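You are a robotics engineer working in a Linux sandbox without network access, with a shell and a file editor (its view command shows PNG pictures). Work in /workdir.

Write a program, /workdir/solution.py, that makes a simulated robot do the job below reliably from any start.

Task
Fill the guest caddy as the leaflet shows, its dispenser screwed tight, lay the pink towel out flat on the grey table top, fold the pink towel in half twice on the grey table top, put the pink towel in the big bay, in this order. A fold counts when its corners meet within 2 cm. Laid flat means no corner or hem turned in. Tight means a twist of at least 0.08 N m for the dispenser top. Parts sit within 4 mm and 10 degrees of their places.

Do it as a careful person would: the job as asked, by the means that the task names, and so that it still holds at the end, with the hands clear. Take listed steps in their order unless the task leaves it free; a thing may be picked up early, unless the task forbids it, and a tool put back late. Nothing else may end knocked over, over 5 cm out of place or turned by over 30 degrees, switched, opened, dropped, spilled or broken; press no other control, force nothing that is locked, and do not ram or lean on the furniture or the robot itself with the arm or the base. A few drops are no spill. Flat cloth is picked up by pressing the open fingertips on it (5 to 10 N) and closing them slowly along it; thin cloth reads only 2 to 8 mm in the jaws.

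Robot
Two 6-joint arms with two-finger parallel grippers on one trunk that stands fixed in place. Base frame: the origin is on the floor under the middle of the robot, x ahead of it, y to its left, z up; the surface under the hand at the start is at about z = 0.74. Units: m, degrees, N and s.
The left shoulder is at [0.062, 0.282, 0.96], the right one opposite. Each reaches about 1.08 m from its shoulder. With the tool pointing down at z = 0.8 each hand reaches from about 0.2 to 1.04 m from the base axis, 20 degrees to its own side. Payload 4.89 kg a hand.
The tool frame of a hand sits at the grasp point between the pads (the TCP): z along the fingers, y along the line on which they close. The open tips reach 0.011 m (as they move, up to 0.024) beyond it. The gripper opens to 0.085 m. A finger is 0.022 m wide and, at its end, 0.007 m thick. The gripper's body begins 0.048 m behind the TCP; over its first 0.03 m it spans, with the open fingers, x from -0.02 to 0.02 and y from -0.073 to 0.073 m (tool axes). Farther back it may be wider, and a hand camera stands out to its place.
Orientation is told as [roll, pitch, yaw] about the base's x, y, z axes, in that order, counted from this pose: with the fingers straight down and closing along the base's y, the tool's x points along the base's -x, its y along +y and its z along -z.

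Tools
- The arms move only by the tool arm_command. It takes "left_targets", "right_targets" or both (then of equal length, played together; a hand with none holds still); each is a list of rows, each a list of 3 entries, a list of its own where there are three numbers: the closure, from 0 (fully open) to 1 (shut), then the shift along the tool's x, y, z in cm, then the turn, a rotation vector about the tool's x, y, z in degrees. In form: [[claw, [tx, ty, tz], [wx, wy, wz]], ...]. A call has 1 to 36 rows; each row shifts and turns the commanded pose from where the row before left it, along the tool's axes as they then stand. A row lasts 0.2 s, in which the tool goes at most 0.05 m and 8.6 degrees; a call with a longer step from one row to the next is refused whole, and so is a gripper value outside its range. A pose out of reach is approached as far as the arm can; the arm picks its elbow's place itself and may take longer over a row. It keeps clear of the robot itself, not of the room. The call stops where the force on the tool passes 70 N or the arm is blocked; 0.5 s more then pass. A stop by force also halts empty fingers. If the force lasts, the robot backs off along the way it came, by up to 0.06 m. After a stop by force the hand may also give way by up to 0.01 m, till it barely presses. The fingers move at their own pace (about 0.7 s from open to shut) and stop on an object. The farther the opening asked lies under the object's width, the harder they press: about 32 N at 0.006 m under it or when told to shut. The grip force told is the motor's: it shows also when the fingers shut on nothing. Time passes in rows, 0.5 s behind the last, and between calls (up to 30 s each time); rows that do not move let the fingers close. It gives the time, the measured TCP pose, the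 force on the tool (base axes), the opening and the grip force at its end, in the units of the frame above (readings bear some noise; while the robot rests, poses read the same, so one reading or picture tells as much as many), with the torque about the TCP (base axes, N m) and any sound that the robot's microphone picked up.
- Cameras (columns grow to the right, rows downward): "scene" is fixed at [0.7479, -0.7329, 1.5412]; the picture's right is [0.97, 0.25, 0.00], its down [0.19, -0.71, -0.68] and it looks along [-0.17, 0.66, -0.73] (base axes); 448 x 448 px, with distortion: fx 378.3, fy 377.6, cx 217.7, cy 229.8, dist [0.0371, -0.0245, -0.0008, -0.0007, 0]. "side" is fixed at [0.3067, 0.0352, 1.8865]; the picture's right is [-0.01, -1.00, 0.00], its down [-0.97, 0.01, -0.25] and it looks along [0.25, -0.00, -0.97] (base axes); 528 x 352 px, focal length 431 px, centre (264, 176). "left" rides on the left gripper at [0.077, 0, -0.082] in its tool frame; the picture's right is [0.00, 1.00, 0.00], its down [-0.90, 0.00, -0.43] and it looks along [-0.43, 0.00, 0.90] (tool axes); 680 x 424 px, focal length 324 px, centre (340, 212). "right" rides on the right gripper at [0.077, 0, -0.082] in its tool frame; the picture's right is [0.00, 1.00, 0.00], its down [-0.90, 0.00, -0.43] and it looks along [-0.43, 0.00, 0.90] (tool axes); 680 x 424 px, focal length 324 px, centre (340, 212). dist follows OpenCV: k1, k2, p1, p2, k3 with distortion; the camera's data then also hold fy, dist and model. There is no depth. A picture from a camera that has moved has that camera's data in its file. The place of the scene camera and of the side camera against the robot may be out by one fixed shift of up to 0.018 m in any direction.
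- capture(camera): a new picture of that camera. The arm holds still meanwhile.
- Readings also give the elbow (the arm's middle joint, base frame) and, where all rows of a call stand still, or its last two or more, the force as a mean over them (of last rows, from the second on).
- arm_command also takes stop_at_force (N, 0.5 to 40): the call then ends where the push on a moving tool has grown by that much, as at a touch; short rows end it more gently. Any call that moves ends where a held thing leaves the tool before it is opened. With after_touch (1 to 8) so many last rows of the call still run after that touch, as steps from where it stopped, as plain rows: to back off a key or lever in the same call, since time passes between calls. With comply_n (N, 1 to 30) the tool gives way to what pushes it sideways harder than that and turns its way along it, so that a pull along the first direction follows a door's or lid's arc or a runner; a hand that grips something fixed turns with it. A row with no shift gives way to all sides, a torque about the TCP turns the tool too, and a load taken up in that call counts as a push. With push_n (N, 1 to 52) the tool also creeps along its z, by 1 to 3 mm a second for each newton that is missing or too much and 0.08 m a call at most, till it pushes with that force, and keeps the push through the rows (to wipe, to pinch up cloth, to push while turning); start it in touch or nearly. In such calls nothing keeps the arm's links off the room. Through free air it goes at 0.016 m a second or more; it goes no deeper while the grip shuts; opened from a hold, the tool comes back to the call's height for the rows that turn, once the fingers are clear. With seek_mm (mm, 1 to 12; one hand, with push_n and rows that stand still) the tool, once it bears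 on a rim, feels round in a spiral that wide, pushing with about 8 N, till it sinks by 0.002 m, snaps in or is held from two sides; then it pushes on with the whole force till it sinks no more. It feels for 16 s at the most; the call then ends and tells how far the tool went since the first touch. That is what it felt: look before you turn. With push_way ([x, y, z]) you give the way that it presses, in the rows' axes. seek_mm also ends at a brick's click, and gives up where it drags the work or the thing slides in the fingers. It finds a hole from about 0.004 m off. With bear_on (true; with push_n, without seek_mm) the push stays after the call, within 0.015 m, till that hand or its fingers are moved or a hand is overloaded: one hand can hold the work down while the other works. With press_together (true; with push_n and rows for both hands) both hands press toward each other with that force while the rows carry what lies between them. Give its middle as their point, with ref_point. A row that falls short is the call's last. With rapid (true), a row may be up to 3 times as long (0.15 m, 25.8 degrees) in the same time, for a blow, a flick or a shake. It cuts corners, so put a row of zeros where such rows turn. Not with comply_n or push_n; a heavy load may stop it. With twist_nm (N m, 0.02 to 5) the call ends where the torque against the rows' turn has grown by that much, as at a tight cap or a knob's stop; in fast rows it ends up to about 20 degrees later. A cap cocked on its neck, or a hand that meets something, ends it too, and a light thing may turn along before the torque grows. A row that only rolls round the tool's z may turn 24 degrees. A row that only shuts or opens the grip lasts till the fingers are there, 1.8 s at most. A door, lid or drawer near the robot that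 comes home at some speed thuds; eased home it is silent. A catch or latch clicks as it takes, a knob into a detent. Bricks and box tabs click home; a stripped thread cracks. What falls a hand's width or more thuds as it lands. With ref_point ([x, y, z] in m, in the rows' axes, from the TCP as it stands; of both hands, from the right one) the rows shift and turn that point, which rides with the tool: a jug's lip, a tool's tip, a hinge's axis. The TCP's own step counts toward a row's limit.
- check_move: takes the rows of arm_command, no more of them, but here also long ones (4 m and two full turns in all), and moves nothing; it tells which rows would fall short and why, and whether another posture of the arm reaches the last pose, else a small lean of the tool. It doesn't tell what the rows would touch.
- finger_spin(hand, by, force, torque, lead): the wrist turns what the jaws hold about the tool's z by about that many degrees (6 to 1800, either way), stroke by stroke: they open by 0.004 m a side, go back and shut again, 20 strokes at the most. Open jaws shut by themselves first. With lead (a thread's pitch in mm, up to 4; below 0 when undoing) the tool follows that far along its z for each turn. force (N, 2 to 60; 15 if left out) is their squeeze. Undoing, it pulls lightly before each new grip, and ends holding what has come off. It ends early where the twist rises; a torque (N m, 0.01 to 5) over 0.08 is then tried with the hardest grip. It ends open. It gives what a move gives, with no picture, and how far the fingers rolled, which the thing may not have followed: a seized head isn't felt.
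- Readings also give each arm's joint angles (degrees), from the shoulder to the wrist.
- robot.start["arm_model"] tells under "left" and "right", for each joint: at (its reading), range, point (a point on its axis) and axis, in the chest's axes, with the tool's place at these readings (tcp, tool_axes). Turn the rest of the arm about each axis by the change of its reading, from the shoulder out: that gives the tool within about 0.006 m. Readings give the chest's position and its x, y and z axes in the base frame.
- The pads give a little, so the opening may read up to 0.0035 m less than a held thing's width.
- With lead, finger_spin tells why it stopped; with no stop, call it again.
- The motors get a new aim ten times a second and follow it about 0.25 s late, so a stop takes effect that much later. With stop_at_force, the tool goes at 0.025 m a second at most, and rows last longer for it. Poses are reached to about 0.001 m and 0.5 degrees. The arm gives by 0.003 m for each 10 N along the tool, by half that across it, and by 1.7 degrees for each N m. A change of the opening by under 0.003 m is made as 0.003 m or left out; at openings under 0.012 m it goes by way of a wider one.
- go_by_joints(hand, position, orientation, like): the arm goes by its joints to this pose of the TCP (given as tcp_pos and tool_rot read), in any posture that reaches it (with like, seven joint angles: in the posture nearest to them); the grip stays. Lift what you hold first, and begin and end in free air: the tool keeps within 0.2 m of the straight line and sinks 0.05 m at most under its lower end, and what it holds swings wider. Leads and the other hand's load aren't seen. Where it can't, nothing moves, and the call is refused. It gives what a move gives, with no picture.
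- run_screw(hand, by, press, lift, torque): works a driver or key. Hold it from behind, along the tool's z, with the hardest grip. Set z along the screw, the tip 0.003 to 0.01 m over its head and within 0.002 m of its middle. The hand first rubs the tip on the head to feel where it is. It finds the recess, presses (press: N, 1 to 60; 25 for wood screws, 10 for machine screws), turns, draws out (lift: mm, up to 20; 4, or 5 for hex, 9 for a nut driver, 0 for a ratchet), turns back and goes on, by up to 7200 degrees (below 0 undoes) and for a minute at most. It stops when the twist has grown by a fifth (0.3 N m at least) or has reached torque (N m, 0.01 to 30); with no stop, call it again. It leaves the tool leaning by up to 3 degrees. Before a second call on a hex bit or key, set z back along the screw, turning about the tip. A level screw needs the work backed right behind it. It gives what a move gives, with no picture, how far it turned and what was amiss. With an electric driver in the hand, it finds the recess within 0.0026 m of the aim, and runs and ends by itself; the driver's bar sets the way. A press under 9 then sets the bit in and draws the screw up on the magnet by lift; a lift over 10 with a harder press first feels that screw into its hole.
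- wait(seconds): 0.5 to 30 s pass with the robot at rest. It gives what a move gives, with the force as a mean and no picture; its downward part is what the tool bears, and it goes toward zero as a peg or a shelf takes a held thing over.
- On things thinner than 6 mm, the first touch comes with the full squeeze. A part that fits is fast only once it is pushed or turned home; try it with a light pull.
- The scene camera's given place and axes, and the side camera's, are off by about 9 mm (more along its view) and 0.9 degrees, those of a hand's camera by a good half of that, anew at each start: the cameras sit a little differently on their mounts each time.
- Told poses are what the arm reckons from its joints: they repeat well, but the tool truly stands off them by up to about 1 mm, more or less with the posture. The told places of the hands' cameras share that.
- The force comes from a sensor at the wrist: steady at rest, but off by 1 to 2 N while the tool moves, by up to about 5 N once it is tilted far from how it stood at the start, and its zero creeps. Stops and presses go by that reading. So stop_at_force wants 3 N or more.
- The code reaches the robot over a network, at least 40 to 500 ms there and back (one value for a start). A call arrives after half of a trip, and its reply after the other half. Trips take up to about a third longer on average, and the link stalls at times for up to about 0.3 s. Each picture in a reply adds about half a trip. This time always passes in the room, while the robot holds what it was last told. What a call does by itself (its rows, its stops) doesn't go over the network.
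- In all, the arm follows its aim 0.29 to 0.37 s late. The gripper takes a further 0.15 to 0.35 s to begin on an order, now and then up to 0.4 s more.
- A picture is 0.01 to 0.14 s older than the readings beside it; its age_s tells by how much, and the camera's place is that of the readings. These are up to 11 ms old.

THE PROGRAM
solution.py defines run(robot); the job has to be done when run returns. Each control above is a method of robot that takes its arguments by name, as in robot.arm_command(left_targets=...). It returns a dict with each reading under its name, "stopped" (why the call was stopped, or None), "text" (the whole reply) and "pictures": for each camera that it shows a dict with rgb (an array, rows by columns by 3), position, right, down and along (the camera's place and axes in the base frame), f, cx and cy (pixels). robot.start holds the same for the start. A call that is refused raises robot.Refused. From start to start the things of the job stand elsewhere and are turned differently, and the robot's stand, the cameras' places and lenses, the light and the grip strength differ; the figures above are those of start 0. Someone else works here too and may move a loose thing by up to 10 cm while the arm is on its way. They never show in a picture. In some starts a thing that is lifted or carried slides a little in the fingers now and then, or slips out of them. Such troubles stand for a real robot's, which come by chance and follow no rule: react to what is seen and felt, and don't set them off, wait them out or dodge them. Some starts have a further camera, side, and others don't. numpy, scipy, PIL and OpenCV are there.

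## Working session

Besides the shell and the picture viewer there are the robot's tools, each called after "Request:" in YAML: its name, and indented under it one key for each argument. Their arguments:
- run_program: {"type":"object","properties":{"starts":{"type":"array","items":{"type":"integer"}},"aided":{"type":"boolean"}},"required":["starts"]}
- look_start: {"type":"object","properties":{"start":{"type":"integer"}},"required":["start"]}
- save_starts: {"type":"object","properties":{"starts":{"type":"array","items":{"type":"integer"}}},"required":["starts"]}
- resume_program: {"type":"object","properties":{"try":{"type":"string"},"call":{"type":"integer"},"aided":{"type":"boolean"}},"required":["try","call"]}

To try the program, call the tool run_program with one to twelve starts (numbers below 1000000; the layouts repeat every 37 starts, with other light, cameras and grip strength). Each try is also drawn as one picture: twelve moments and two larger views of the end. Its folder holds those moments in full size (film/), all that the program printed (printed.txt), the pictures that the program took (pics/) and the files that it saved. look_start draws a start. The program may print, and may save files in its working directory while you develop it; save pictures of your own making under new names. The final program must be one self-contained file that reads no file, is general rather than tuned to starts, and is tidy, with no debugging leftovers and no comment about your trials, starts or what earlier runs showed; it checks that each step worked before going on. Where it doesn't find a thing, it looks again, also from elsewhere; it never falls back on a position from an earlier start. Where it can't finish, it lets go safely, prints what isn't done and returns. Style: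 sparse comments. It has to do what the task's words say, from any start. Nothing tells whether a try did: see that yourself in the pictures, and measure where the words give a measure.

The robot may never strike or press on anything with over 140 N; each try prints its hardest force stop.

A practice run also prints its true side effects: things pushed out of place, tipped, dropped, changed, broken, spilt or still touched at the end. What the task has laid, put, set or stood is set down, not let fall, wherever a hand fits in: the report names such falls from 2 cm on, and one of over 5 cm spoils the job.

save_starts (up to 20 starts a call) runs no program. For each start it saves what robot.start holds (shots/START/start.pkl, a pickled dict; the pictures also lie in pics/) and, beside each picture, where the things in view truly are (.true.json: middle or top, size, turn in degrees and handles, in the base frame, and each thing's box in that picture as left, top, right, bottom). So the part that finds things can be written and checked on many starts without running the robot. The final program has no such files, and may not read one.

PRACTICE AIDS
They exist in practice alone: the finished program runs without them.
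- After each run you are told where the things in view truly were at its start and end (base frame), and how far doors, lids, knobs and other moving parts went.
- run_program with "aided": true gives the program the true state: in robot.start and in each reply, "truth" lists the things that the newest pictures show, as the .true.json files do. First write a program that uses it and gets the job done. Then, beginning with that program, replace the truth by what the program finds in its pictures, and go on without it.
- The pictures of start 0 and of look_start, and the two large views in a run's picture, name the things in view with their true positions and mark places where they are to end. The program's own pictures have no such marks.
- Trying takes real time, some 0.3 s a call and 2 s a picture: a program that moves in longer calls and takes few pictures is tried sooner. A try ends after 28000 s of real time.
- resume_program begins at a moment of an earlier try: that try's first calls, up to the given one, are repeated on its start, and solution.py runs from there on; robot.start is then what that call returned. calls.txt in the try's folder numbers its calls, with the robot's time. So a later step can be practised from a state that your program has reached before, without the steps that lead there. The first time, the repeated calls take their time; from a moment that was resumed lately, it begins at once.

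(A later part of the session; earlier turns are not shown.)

Request:
run_program:
  starts: [17,54,91,128,165,202,16,53,90,33,70,107]
  aided: true

```text
start 17: the program ran to its end; ended at 325 s after 124 calls; force stops 0; side effects: none; picture: runs/013_start17/film.png
truly, at the start (base frame, m): square dispenser bottle middle [0.724, -0.418, 0.765], turned -95.0 degrees; round guest jar middle [0.5, -0.495, 0.779], turned 90.0 degrees; wooden jar lid middle [0.505, -0.405, 0.763], turned 90.0 degrees; oblong soap holder middle [0.47, -0.654, 0.751], turned 77.0 degrees; yellow guest soap middle [0.37, -0.403, 0.764], turned -51.0 degrees; dispenser top middle [0.696, -0.515, 0.754], turned -3.0 degrees; pink towel middle [0.528, -0.225, 0.759], its own corners [[0.567, -0.34, 0.745], [0.612, -0.237, 0.751], [0.643, -0.104, 0.743], [0.534, -0.307, 0.8]], 30% lying open; grey table top top [0.695, -0.1, 0.74], turned -90.0 degrees; big bay top [0.495, 0.136, 0.746], turned -90.0 degrees; guest caddy middle [0.495, 0.18, 0.755], turned -90.0 degrees; guest set board middle [0.495, -0.45, 0.782], turned -90.0 degrees; blue t-shirt middle [0.683, -0.706, 0.772], its own corners (two of the hem, then the upper outer ends) [[0.604, -0.71, 0.741], [0.676, -0.702, 0.741], [0.732, -0.804, 0.741], [0.628, -0.629, 0.741]], the middle of its top edge [0.767, -0.729, 0.745], 21% lying open
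truly, at the end (base frame, m): square dispenser bottle middle [0.724, -0.418, 0.765], turned -95.0 degrees; round guest jar middle [0.5, -0.533, 0.779], turned 90.0 degrees; wooden jar lid middle [0.465, -0.472, 0.763], turned 92.0 degrees; oblong soap holder middle [0.47, -0.654, 0.751], turned 77.0 degrees; yellow guest soap middle [0.371, -0.441, 0.764], turned -52.0 degrees; dispenser top middle [0.691, -0.525, 0.753], turned -27.0 degrees; pink towel middle [0.535, -0.14, 0.749], its own corners [[0.653, -0.162, 0.75], [0.5, -0.249, 0.743], [0.453, -0.253, 0.75], [0.543, -0.035, 0.753]], 51% lying open; grey table top top [0.695, -0.1, 0.74], turned -90.0 degrees; big bay top [0.494, 0.135, 0.746], turned -90.0 degrees; guest caddy middle [0.494, 0.179, 0.755], turned -90.0 degrees; caddy leaflet middle [0.882, -0.068, 0.873], turned -95.0 degrees
towel: the towel was lost or caught (stopped in row 4 (left hand): the held thing left the tool; the commanded pose is now the measured one)

start 54: the program ran to its end; ended at 269 s after 109 calls; force stops 0; side effects: none; picture: runs/013_start54/film.png
truly, at the start (base frame, m): square dispenser bottle middle [0.724, -0.418, 0.765], turned -95.0 degrees; round guest jar middle [0.5, -0.495, 0.779], turned 90.0 degrees; wooden jar lid middle [0.505, -0.405, 0.763], turned 90.0 degrees; oblong soap holder middle [0.47, -0.654, 0.751], turned 77.0 degrees; yellow guest soap middle [0.37, -0.403, 0.764], turned -51.0 degrees; dispenser top middle [0.696, -0.515, 0.754], turned -3.0 degrees; pink towel middle [0.528, -0.225, 0.759], its own corners [[0.567, -0.34, 0.745], [0.612, -0.237, 0.751], [0.643, -0.104, 0.743], [0.534, -0.307, 0.8]], 30% lying open; grey table top top [0.695, -0.1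, 0.74], turned -90.0 degrees; big bay top [0.495, 0.136, 0.746], turned -90.0 degrees; caddy leaflet middle [0.882, -0.068, 0.873], turned -95.0 degrees; guest caddy middle [0.495, 0.18, 0.755], turned -90.0 degrees; guest set board middle [0.495, -0.45, 0.782], turned -90.0 degrees
truly, at the end (base frame, m): square dispenser bottle middle [0.724, -0.418, 0.765], turned -95.0 degrees; round guest jar middle [0.5, -0.532, 0.779], turned 89.0 degrees; wooden jar lid middle [0.439, -0.505, 0.763], turned 81.0 degrees; oblong soap holder middle [0.47, -0.654, 0.751], turned 77.0 degrees; yellow guest soap middle [0.37, -0.439, 0.764], turned -52.0 degrees; dispenser top middle [0.685, -0.52, 0.755], turned 55.0 degrees; pink towel middle [0.523, 0.119, 0.768], its own corners [[0.523, 0.132, 0.755], [0.477, 0.082, 0.749], [0.538, 0.072, 0.749], [0.542, 0.222, 0.761]], 24% lying open; grey table top top [0.695, -0.1, 0.74], turned -90.0 degrees; big bay top [0.495, 0.136, 0.746], turned -90.0 degrees; guest caddy middle [0.495, 0.18, 0.755], turned -90.0 degrees; guest set board middle [0.495, -0.488, 0.782], turned -90.0 degrees; blue t-shirt middle [0.683, -0.706, 0.772], its own corners (two of the hem, then the upper outer ends) [[0.604, -0.71, 0.741], [0.676, -0.702, 0.741], [0.732, -0.804, 0.741], [0.628, -0.629, 0.741]], the middle of its top edge [0.767, -0.729, 0.745], 21% lying open; caddy leaflet middle [0.882, -0.068, 0.873], turned -95.0 degrees
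towel: the towel was lost or caught (stopped in row 4 (left hand): the held thing left the tool; the commanded pose is now the measured one)
towel: the towel was lost or caught (stopped in row 13 (left hand): the held thing left the tool; the commanded pose is now the measured one)

start 91: the program ran to its end; ended at 258 s after 104 calls; force stops 0; side effects: none; picture: runs/013_start91/film.png
truly, at the start (base frame, m): square dispenser bottle middle [0.724, -0.418, 0.765], turned -95.0 degrees; round guest jar middle [0.5, -0.495, 0.779], turned 90.0 degrees; wooden jar lid middle [0.505, -0.405, 0.763], turned 90.0 degrees; oblong soap holder middle [0.47, -0.654, 0.751], turned 77.0 degrees; yellow guest soap middle [0.37, -0.403, 0.764], turned -51.0 degrees; dispenser top middle [0.696, -0.515, 0.754], turned -3.0 degrees; pink towel middle [0.528, -0.225, 0.759], its own corners [[0.567, -0.34, 0.745], [0.612, -0.237, 0.751], [0.643, -0.104, 0.743], [0.534, -0.307, 0.8]], 30% lying open; grey table top top [0.695, -0.1, 0.74], turned -90.0 degrees; big bay top [0.495, 0.136, 0.746], turned -90.0 degrees; guest caddy middle [0.495, 0.18, 0.755], turned -90.0 degrees; caddy leaflet middle [0.882, -0.068, 0.873], turned -95.0 degrees; guest set board middle [0.495, -0.45, 0.782], turned -90.0 degrees
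truly, at the end (base frame, m): square dispenser bottle middle [0.724, -0.418, 0.765], turned -95.0 degrees; round guest jar middle [0.5, -0.532, 0.779], turned 90.0 degrees; wooden jar lid middle [0.504, -0.443, 0.763], turned 90.0 degrees; oblong soap holder middle [0.47, -0.654, 0.751], turned 77.0 degrees; yellow guest soap middle [0.37, -0.441, 0.764], turned -51.0 degrees; dispenser top middle [0.687, -0.527, 0.751], turned -23.0 degrees; pink towel middle [0.502, -0.213, 0.752], its own corners [[0.645, -0.387, 0.749], [0.432, -0.387, 0.759], [0.434, 0.0, 0.749], [0.512, -0.219, 0.759]], 45% lying open; grey table top top [0.695, -0.1, 0.74], turned -90.0 degrees; big bay top [0.495, 0.136, 0.746], turned -90.0 degrees; guest caddy middle [0.495, 0.18, 0.755], turned -90.0 degrees; caddy leaflet middle [0.882, -0.068, 0.873], turned -95.0 degrees

start 128: the program ran to its end; ended at 214 s after 89 calls; force stops 0; side effects: none; picture: runs/013_start128/film.png
truly, at the start (base frame, m): square dispenser bottle middle [0.724, -0.418, 0.765], turned -95.0 degrees; round guest jar middle [0.5, -0.495, 0.779], turned 90.0 degrees; wooden jar lid middle [0.505, -0.405, 0.763], turned 90.0 degrees; oblong soap holder middle [0.47, -0.654, 0.751], turned 77.0 degrees; yellow guest soap middle [0.37, -0.403, 0.764], turned -51.0 degrees; dispenser top middle [0.696, -0.515, 0.754], turned -3.0 degrees; pink towel middle [0.528, -0.225, 0.759], its own corners [[0.567, -0.34, 0.745], [0.612, -0.237, 0.751], [0.643, -0.104, 0.743], [0.534, -0.307, 0.8]], 30% lying open; grey table top top [0.695, -0.1, 0.74], turned -90.0 degrees; big bay top [0.495, 0.136, 0.746], turned -90.0 degrees; guest caddy middle [0.495, 0.18, 0.755], turned -90.0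 degrees; guest set board middle [0.495, -0.45, 0.782], turned -90.0 degrees; caddy leaflet middle [0.882, -0.068, 0.873], turned -95.0 degrees
truly, at the end (base frame, m): square dispenser bottle middle [0.724, -0.418, 0.765], turned -95.0 degrees; round guest jar middle [0.501, -0.533, 0.779], turned 90.0 degrees; wooden jar lid middle [0.505, -0.444, 0.763], turned 90.0 degrees; oblong soap holder middle [0.47, -0.654, 0.751], turned 77.0 degrees; yellow guest soap middle [0.37, -0.441, 0.764], turned -51.0 degrees; dispenser top middle [0.687, -0.527, 0.751], turned -21.0 degrees; pink towel middle [0.491, -0.231, 0.751], its own corners [[0.649, -0.397, 0.755], [0.438, -0.374, 0.75], [0.437, -0.022, 0.743], [0.577, -0.223, 0.747]], 41% lying open; grey table top top [0.695, -0.1, 0.74], turned -90.0 degrees; big bay top [0.495, 0.136, 0.746], turned -90.0 degrees; guest caddy middle [0.495, 0.18, 0.755], turned -90.0 degrees; caddy leaflet middle [0.882, -0.068, 0.873], turned -95.0 degrees
towel: the towel was lost or caught (stopped in row 15 (left hand): the held thing left the tool; the commanded pose is now the measured one)

start 165: the program ran to its end; ended at 211 s after 81 calls; force stops 0; side effects: none; picture: runs/013_start165/film.png
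truly, at the start (base frame, m): square dispenser bottle middle [0.724, -0.418, 0.765], turned -95.0 degrees; round guest jar middle [0.5, -0.495, 0.779], turned 90.0 degrees; wooden jar lid middle [0.505, -0.405, 0.763], turned 90.0 degrees; oblong soap holder middle [0.47, -0.654, 0.751], turned 77.0 degrees; yellow guest soap middle [0.37, -0.403, 0.764], turned -51.0 degrees; dispenser top middle [0.696, -0.515, 0.754], turned -3.0 degrees; pink towel middle [0.528, -0.225, 0.759], its own corners [[0.567, -0.34, 0.745], [0.612, -0.237, 0.751], [0.643, -0.104, 0.743], [0.534, -0.307, 0.8]], 30% lying open; grey table top top [0.695, -0.1, 0.74], turned -90.0 degrees; big bay top [0.495, 0.136, 0.746], turned -90.0 degrees; guest set board middle [0.495, -0.45, 0.782], turned -90.0 degrees; caddy leaflet middle [0.882, -0.068, 0.873], turned -95.0 degrees; guest caddy middle [0.495, 0.18, 0.755], turned -90.0 degrees
truly, at the end (base frame, m): square dispenser bottle middle [0.724, -0.418, 0.765], turned -95.0 degrees; round guest jar middle [0.499, -0.533, 0.779], turned 90.0 degrees; wooden jar lid middle [0.504, -0.443, 0.763], turned 90.0 degrees; oblong soap holder middle [0.47, -0.654, 0.751], turned 77.0 degrees; yellow guest soap middle [0.369, -0.44, 0.764], turned -52.0 degrees; dispenser top middle [0.684, -0.522, 0.755], turned 46.0 degrees; pink towel middle [0.529, -0.181, 0.744], its own corners [[0.389, -0.383, 0.743], [0.659, -0.375, 0.743], [0.665, 0.01, 0.769], [0.43, 0.029, 0.743]], 90% lying open; grey table top top [0.695, -0.1, 0.74], turned -90.0 degrees; big bay top [0.495, 0.136, 0.746], turned -90.0 degrees; guest caddy middle [0.495, 0.18, 0.755], turned -90.0 degrees; caddy leaflet middle [0.882, -0.068, 0.873], turned -95.0 degrees

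start 202: the program ran to its end; ended at 207 s after 78 calls; force stops 0; side effects: none; picture: runs/013_start202/film.png
truly, at the start (base frame, m): square dispenser bottle middle [0.724, -0.418, 0.765], turned -95.0 degrees; round guest jar middle [0.5, -0.495, 0.779], turned 90.0 degrees; wooden jar lid middle [0.505, -0.405, 0.763], turned 90.0 degrees; oblong soap holder middle [0.47, -0.654, 0.751], turned 77.0 degrees; yellow guest soap middle [0.37, -0.403, 0.764], turned -51.0 degrees; dispenser top middle [0.696, -0.515, 0.754], turned -3.0 degrees; pink towel middle [0.528, -0.225, 0.759], its own corners [[0.567, -0.34, 0.745], [0.612, -0.237, 0.751], [0.643, -0.104, 0.743], [0.534, -0.307, 0.8]], 30% lying open; grey table top top [0.695, -0.1, 0.74], turned -90.0 degrees; big bay top [0.495, 0.136, 0.746], turned -90.0 degrees; guest caddy middle [0.495, 0.18, 0.755], turned -90.0 degrees; caddy leaflet middle [0.882, -0.068, 0.873], turned -95.0 degrees; guest set board middle [0.495, -0.45, 0.782], turned -90.0 degrees
truly, at the end (base frame, m): square dispenser bottle middle [0.724, -0.418, 0.765], turned -95.0 degrees; round guest jar middle [0.5, -0.533, 0.779], turned 89.0 degrees; wooden jar lid middle [0.506, -0.444, 0.763], turned 90.0 degrees; oblong soap holder middle [0.47, -0.654, 0.751], turned 77.0 degrees; yellow guest soap middle [0.371, -0.44, 0.764], turned -52.0 degrees; dispenser top middle [0.69, -0.525, 0.752], turned -25.0 degrees; pink towel middle [0.504, -0.212, 0.751], its own corners [[0.666, -0.38, 0.743], [0.445, -0.378, 0.772], [0.444, -0.001, 0.743], [0.553, -0.199, 0.762]], 43% lying open; grey table top top [0.695, -0.1, 0.74], turned -90.0 degrees; big bay top [0.495, 0.136, 0.746], turned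 -90.0 degrees; guest caddy middle [0.495, 0.18, 0.755], turned -90.0 degrees; caddy leaflet middle [0.882, -0.068, 0.873], turned -95.0 degrees
towel: the towel was lost or caught (stopped in row 4 (left hand): the held thing left the tool; the commanded pose is now the measured one)
towel: a pose is out of reach
towel: a pose is out of reach
towel: a pose is out of reach

start 16: the program ran to its end; ended at 166 s after 73 calls; force stops 0; side effects: none; picture: runs/013_start16/film.png
truly, at the start (base frame, m): square dispenser bottle middle [0.677, -0.445, 0.785], turned -70.0 degrees; round guest jar middle [0.439, -0.494, 0.779], turned 90.0 degrees; wooden jar lid middle [0.48, -0.404, 0.763], turned -134.0 degrees; oblong soap holder middle [0.372, -0.62, 0.751], turned -75.0 degrees; yellow guest soap middle [0.342, -0.426, 0.764], turned -107.0 degrees; dispenser top middle [0.569, -0.371, 0.774], turned 16.0 degrees; pink towel middle [0.477, -0.157, 0.76], its own corners [[0.499, -0.278, 0.744], [0.577, -0.151, 0.759], [0.609, -0.058, 0.744], [0.458, -0.243, 0.797]], 31% lying open; grey table top top [0.645, -0.1, 0.74], turned -90.0 degrees; big bay top [0.445, 0.136, 0.746], turned -90.0 degrees; caddy leaflet middle [0.743, -0.09, 0.873], turned -88.0 degrees; guest caddy middle [0.445, 0.18, 0.755], turned -90.0 degrees; guest set board middle [0.434, -0.449, 0.782], turned -90.0 degrees
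truly, at the end (base frame, m): square dispenser bottle middle [0.677, -0.445, 0.785], turned -70.0 degrees; round guest jar middle [0.439, -0.534, 0.779], turned 89.0 degrees; wooden jar lid middle [0.48, -0.445, 0.763], turned -134.0 degrees; oblong soap holder middle [0.372, -0.62, 0.751], turned -75.0 degrees; yellow guest soap middle [0.342, -0.465, 0.764], turned -108.0 degrees; dispenser top middle [0.567, -0.412, 0.774], turned 47.0 degrees; pink towel middle [0.438, -0.204, 0.751], its own corners [[0.606, -0.366, 0.743], [0.365, -0.37, 0.769], [0.371, 0.002, 0.748], [0.397, -0.231, 0.766]], 51% lying open; grey table top top [0.645, -0.1, 0.74], turned -90.0 degrees; big bay top [0.445, 0.136, 0.746], turned -90.0 degrees; guest set board middle [0.434, -0.489, 0.782], turned -90.0 degrees; guest caddy middle [0.445, 0.18, 0.755], turned -90.0 degrees; blue t-shirt middle [0.633, -0.706, 0.772], its own corners (two of the hem, then the upper outer ends) [[0.554, -0.71, 0.741], [0.626, -0.702, 0.741], [0.682, -0.804, 0.741], [0.578, -0.629, 0.741]], the middle of its top edge [0.717, -0.729, 0.745], 21% lying open
towel: a pose is out of reach
towel: a pose is out of reach
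towel: a pose is out of reach
towel: a pose is out of reach
towel: a pose is out of reach
towel: a pose is out of reach
towel: a pose is out of reach

start 53: the program ran to its end; ended at 277 s after 108 calls; force stops 0; side effects: none; picture: runs/013_start53/film.png
truly, at the start (base frame, m): square dispenser bottle middle [0.677, -0.445, 0.785], turned -70.0 degrees; round guest jar middle [0.439, -0.494, 0.779], turned 90.0 degrees; wooden jar lid middle [0.48, -0.404, 0.763], turned -134.0 degrees; oblong soap holder middle [0.372, -0.62, 0.751], turned -75.0 degrees; yellow guest soap middle [0.342, -0.426, 0.764], turned -107.0 degrees; dispenser top middle [0.569, -0.371, 0.774], turned 16.0 degrees; pink towel middle [0.477, -0.157, 0.76], its own corners [[0.499, -0.278, 0.744], [0.577, -0.151, 0.759], [0.609, -0.058, 0.744], [0.458, -0.243, 0.797]], 31% lying open; grey table top top [0.645, -0.1, 0.74], turned -90.0 degrees; big bay top [0.445, 0.136, 0.746], turned -90.0 degrees; caddy leaflet middle [0.743, -0.09, 0.873], turned -88.0 degrees; guest caddy middle [0.445, 0.18, 0.755], turned -90.0 degrees; guest set board middle [0.434, -0.449, 0.782], turned -90.0 degrees
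truly, at the end (base frame, m): square dispenser bottle middle [0.677, -0.445, 0.785], turned -70.0 degrees; round guest jar middle [0.439, -0.532, 0.779], turned 90.0 degrees; wooden jar lid middle [0.48, -0.442, 0.763], turned -134.0 degrees; oblong soap holder middle [0.372, -0.62, 0.751], turned -75.0 degrees; yellow guest soap middle [0.342, -0.464, 0.764], turned -107.0 degrees; dispenser top middle [0.567, -0.41, 0.774], turned 40.0 degrees; pink towel middle [0.524, -0.303, 0.759], its own corners [[0.438, -0.318, 0.743], [0.475, -0.27, 0.806], [0.554, -0.286, 0.743], [0.558, -0.342, 0.771]], 25% lying open; grey table top top [0.645, -0.1, 0.74], turned -90.0 degrees; big bay top [0.445, 0.136, 0.746], turned -90.0 degrees; guest caddy middle [0.445, 0.18, 0.755], turned -90.0 degrees; caddy leaflet middle [0.743, -0.09, 0.873], turned -88.0 degrees
towel: the towel slipped

start 90: the program ran to its end; ended at 197 s after 78 calls; force stops 0; side effects: none; picture: runs/013_start90/film.png
truly, at the start (base frame, m): square dispenser bottle middle [0.677, -0.445, 0.785], turned -70.0 degrees; round guest jar middle [0.439, -0.494, 0.779], turned 90.0 degrees; wooden jar lid middle [0.48, -0.404, 0.763], turned -134.0 degrees; oblong soap holder middle [0.372, -0.62, 0.751], turned -75.0 degrees; yellow guest soap middle [0.342, -0.426, 0.764], turned -107.0 degrees; dispenser top middle [0.569, -0.371, 0.774], turned 16.0 degrees; pink towel middle [0.477, -0.157, 0.76], its own corners [[0.499, -0.278, 0.744], [0.577, -0.151, 0.759], [0.609, -0.058, 0.744], [0.458, -0.243, 0.797]], 31% lying open; grey table top top [0.645, -0.1, 0.74], turned -90.0 degrees; big bay top [0.445, 0.136, 0.746], turned -90.0 degrees; guest set board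 middle [0.434, -0.449, 0.782], turned -90.0 degrees; guest caddy middle [0.445, 0.18, 0.755], turned -90.0 degrees; blue t-shirt middle [0.633, -0.706, 0.772], its own corners (two of the hem, then the upper outer ends) [[0.554, -0.71, 0.741], [0.626, -0.702, 0.741], [0.682, -0.804, 0.741], [0.578, -0.629, 0.741]], the middle of its top edge [0.717, -0.729, 0.745], 21% lying open
truly, at the end (base frame, m): square dispenser bottle middle [0.677, -0.445, 0.785], turned -70.0 degrees; round guest jar middle [0.44, -0.533, 0.779], turned 90.0 degrees; wooden jar lid middle [0.481, -0.444, 0.763], turned -134.0 degrees; oblong soap holder middle [0.372, -0.62, 0.751], turned -75.0 degrees; yellow guest soap middle [0.343, -0.466, 0.764], turned -107.0 degrees; dispenser top middle [0.567, -0.41, 0.774], turned 48.0 degrees; pink towel middle [0.43, -0.228, 0.752], its own corners [[0.571, -0.401, 0.749], [0.345, -0.372, 0.757], [0.385, -0.006, 0.747], [0.492, -0.217, 0.761]], 38% lying open; grey table top top [0.645, -0.1, 0.74], turned -90.0 degrees; big bay top [0.445, 0.136, 0.746], turned -90.0 degrees; guest set board middle [0.435, -0.489, 0.782], turned -90.0 degrees; guest caddy middle [0.445, 0.18, 0.755], turned -90.0 degrees; blue t-shirt middle [0.633, -0.706, 0.772], its own corners (two of the hem, then the upper outer ends) [[0.554, -0.71, 0.741], [0.626, -0.702, 0.741], [0.682, -0.804, 0.741], [0.578, -0.629, 0.741]], the middle of its top edge [0.717, -0.729, 0.745], 21% lying open
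towel: a pose is out of reach
towel: a pose is out of reach
towel: a pose is out of reach
towel: a pose is out of reach
towel: a pose is out of reach
towel: a pose is out of reach
towel: a pose is out of reach

start 33: the program ran to its end; ended at 254 s after 106 calls; force stops 0; side effects: none; picture: runs/013_start33/film.png
truly, at the start (base frame, m): square dispenser bottle middle [0.522, -0.487, 0.794], turned 77.0 degrees; round guest jar middle [0.616, -0.445, 0.779], turned 93.0 degrees; wooden jar lid middle [0.616, -0.355, 0.763], turned 93.0 degrees; oblong soap holder middle [0.793, -0.347, 0.757], turned 65.0 degrees; yellow guest soap middle [0.698, -0.464, 0.764], turned -96.0 degrees; dispenser top middle [0.43, -0.325, 0.762], turned -155.0 degrees; pink towel middle [0.618, -0.184, 0.759], its own corners [[0.652, -0.306, 0.745], [0.736, -0.185, 0.743], [0.746, -0.079, 0.744], [0.601, -0.272, 0.794]], 32% lying open; grey table top top [0.795, -0.05, 0.74], turned -90.0 degrees; big bay top [0.595, 0.186, 0.746], turned -90.0 degrees; guest caddy middle [0.595, 0.23, 0.755], turned -90.0 degrees; guest set board middle [0.608, -0.401, 0.782], turned -87.0 degrees; caddy leaflet middle [0.907, -0.043, 0.873], turned -77.0 degrees
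truly, at the end (base frame, m): square dispenser bottle middle [0.513, -0.517, 0.794], turned 72.0 degrees; round guest jar middle [0.609, -0.482, 0.779], turned 89.0 degrees; wooden jar lid middle [0.614, -0.393, 0.763], turned 90.0 degrees; oblong soap holder middle [0.789, -0.385, 0.757], turned 79.0 degrees; yellow guest soap middle [0.691, -0.505, 0.764], turned -99.0 degrees; dispenser top middle [0.43, -0.325, 0.762], turned -155.0 degrees; pink towel middle [0.559, -0.173, 0.751], its own corners [[0.714, -0.35, 0.743], [0.493, -0.327, 0.774], [0.482, 0.056, 0.749], [0.594, -0.17, 0.764]], 43% lying open; grey table top top [0.795, -0.05, 0.74], turned -90.0 degrees; big bay top [0.595, 0.185, 0.746], turned -90.0 degrees; guest caddy middle [0.595, 0.229, 0.755], turned -90.0 degrees; caddy leaflet middle [0.907, -0.043, 0.873], turned -77.0 degrees

start 70: the program ran to its end; ended at 228 s after 79 calls; force stops 0; side effects: none; picture: runs/013_start70/film.png
truly, at the start (base frame, m): square dispenser bottle middle [0.522, -0.487, 0.794], turned 77.0 degrees; round guest jar middle [0.616, -0.445, 0.779], turned 93.0 degrees; wooden jar lid middle [0.616, -0.355, 0.763], turned 93.0 degrees; oblong soap holder middle [0.793, -0.347, 0.757], turned 65.0 degrees; yellow guest soap middle [0.698, -0.464, 0.764], turned -96.0 degrees; dispenser top middle [0.43, -0.325, 0.762], turned -155.0 degrees; pink towel middle [0.618, -0.184, 0.759], its own corners [[0.652, -0.306, 0.745], [0.736, -0.185, 0.743], [0.746, -0.079, 0.744], [0.601, -0.272, 0.794]], 32% lying open; grey table top top [0.795, -0.05, 0.74], turned -90.0 degrees; big bay top [0.595, 0.186, 0.746], turned -90.0 degrees; guest caddy middle [0.595, 0.23, 0.755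], turned -90.0 degrees; guest set board middle [0.608, -0.401, 0.782], turned -87.0 degrees; caddy leaflet middle [0.907, -0.043, 0.873], turned -77.0 degrees
truly, at the end (base frame, m): square dispenser bottle middle [0.514, -0.524, 0.794], turned 74.0 degrees; round guest jar middle [0.61, -0.486, 0.779], turned 91.0 degrees; wooden jar lid middle [0.612, -0.397, 0.763], turned 92.0 degrees; oblong soap holder middle [0.787, -0.384, 0.757], turned 80.0 degrees; yellow guest soap middle [0.691, -0.507, 0.764], turned -97.0 degrees; dispenser top middle [0.435, -0.299, 0.759], turned -72.0 degrees; pink towel middle [0.619, -0.045, 0.754], its own corners [[0.551, 0.06, 0.745], [0.649, -0.195, 0.743], [0.602, 0.023, 0.753], [0.578, 0.003, 0.796]], 33% lying open; grey table top top [0.795, -0.05, 0.74], turned -90.0 degrees; big bay top [0.595, 0.186, 0.746], turned -90.0 degrees; guest caddy middle [0.595, 0.23, 0.755], turned -90.0 degrees; caddy leaflet middle [0.907, -0.043, 0.873], turned -77.0 degrees
towel: the towel was lost or caught (None)

start 107: the program ran to its end; ended at 222 s after 93 calls; force stops 0; side effects: none; picture: runs/013_start107/film.png
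truly, at the start (base frame, m): square dispenser bottle middle [0.522, -0.487, 0.794], turned 77.0 degrees; round guest jar middle [0.616, -0.445, 0.779], turned 93.0 degrees; wooden jar lid middle [0.616, -0.355, 0.763], turned 93.0 degrees; oblong soap holder middle [0.793, -0.347, 0.757], turned 65.0 degrees; yellow guest soap middle [0.698, -0.464, 0.764], turned -96.0 degrees; dispenser top middle [0.43, -0.325, 0.762], turned -155.0 degrees; pink towel middle [0.618, -0.184, 0.759], its own corners [[0.652, -0.306, 0.745], [0.736, -0.185, 0.743], [0.746, -0.079, 0.744], [0.601, -0.272, 0.794]], 32% lying open; grey table top top [0.795, -0.05, 0.74], turned -90.0 degrees; big bay top [0.595, 0.186, 0.746], turned -90.0 degrees; guest caddy middle [0.595, 0.23, 0.755], turned -90.0 degrees; guest set board middle [0.608, -0.401, 0.782], turned -87.0 degrees; caddy leaflet middle [0.907, -0.043, 0.873], turned -77.0 degrees
truly, at the end (base frame, m): square dispenser bottle middle [0.514, -0.517, 0.794], turned 73.0 degrees; round guest jar middle [0.611, -0.483, 0.779], turned 90.0 degrees; wooden jar lid middle [0.616, -0.393, 0.763], turned 90.0 degrees; oblong soap holder middle [0.79, -0.384, 0.757], turned 80.0 degrees; yellow guest soap middle [0.692, -0.505, 0.764], turned -98.0 degrees; dispenser top middle [0.438, -0.322, 0.753], turned -20.0 degrees; pink towel middle [0.561, 0.193, 0.762], its own corners [[0.691, 0.258, 0.749], [0.673, 0.258, 0.755], [0.622, 0.26, 0.749], [0.619, 0.26, 0.754]], 28% lying open; grey table top top [0.795, -0.05, 0.74], turned -90.0 degrees; big bay top [0.595, 0.186, 0.746], turned -90.0 degrees; guest caddy middle [0.595, 0.23, 0.755], turned -90.0 degrees; guest set board middle [0.606, -0.439, 0.782], turned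 -90.0 degrees; caddy leaflet middle [0.907, -0.043, 0.873], turned -77.0 degrees; blue t-shirt middle [0.783, -0.656, 0.772], its own corners (two of the hem, then the upper outer ends) [[0.704, -0.66, 0.741], [0.776, -0.652, 0.741], [0.832, -0.754, 0.741], [0.728, -0.579, 0.741]], the middle of its top edge [0.867, -0.679, 0.745], 21% lying open
```

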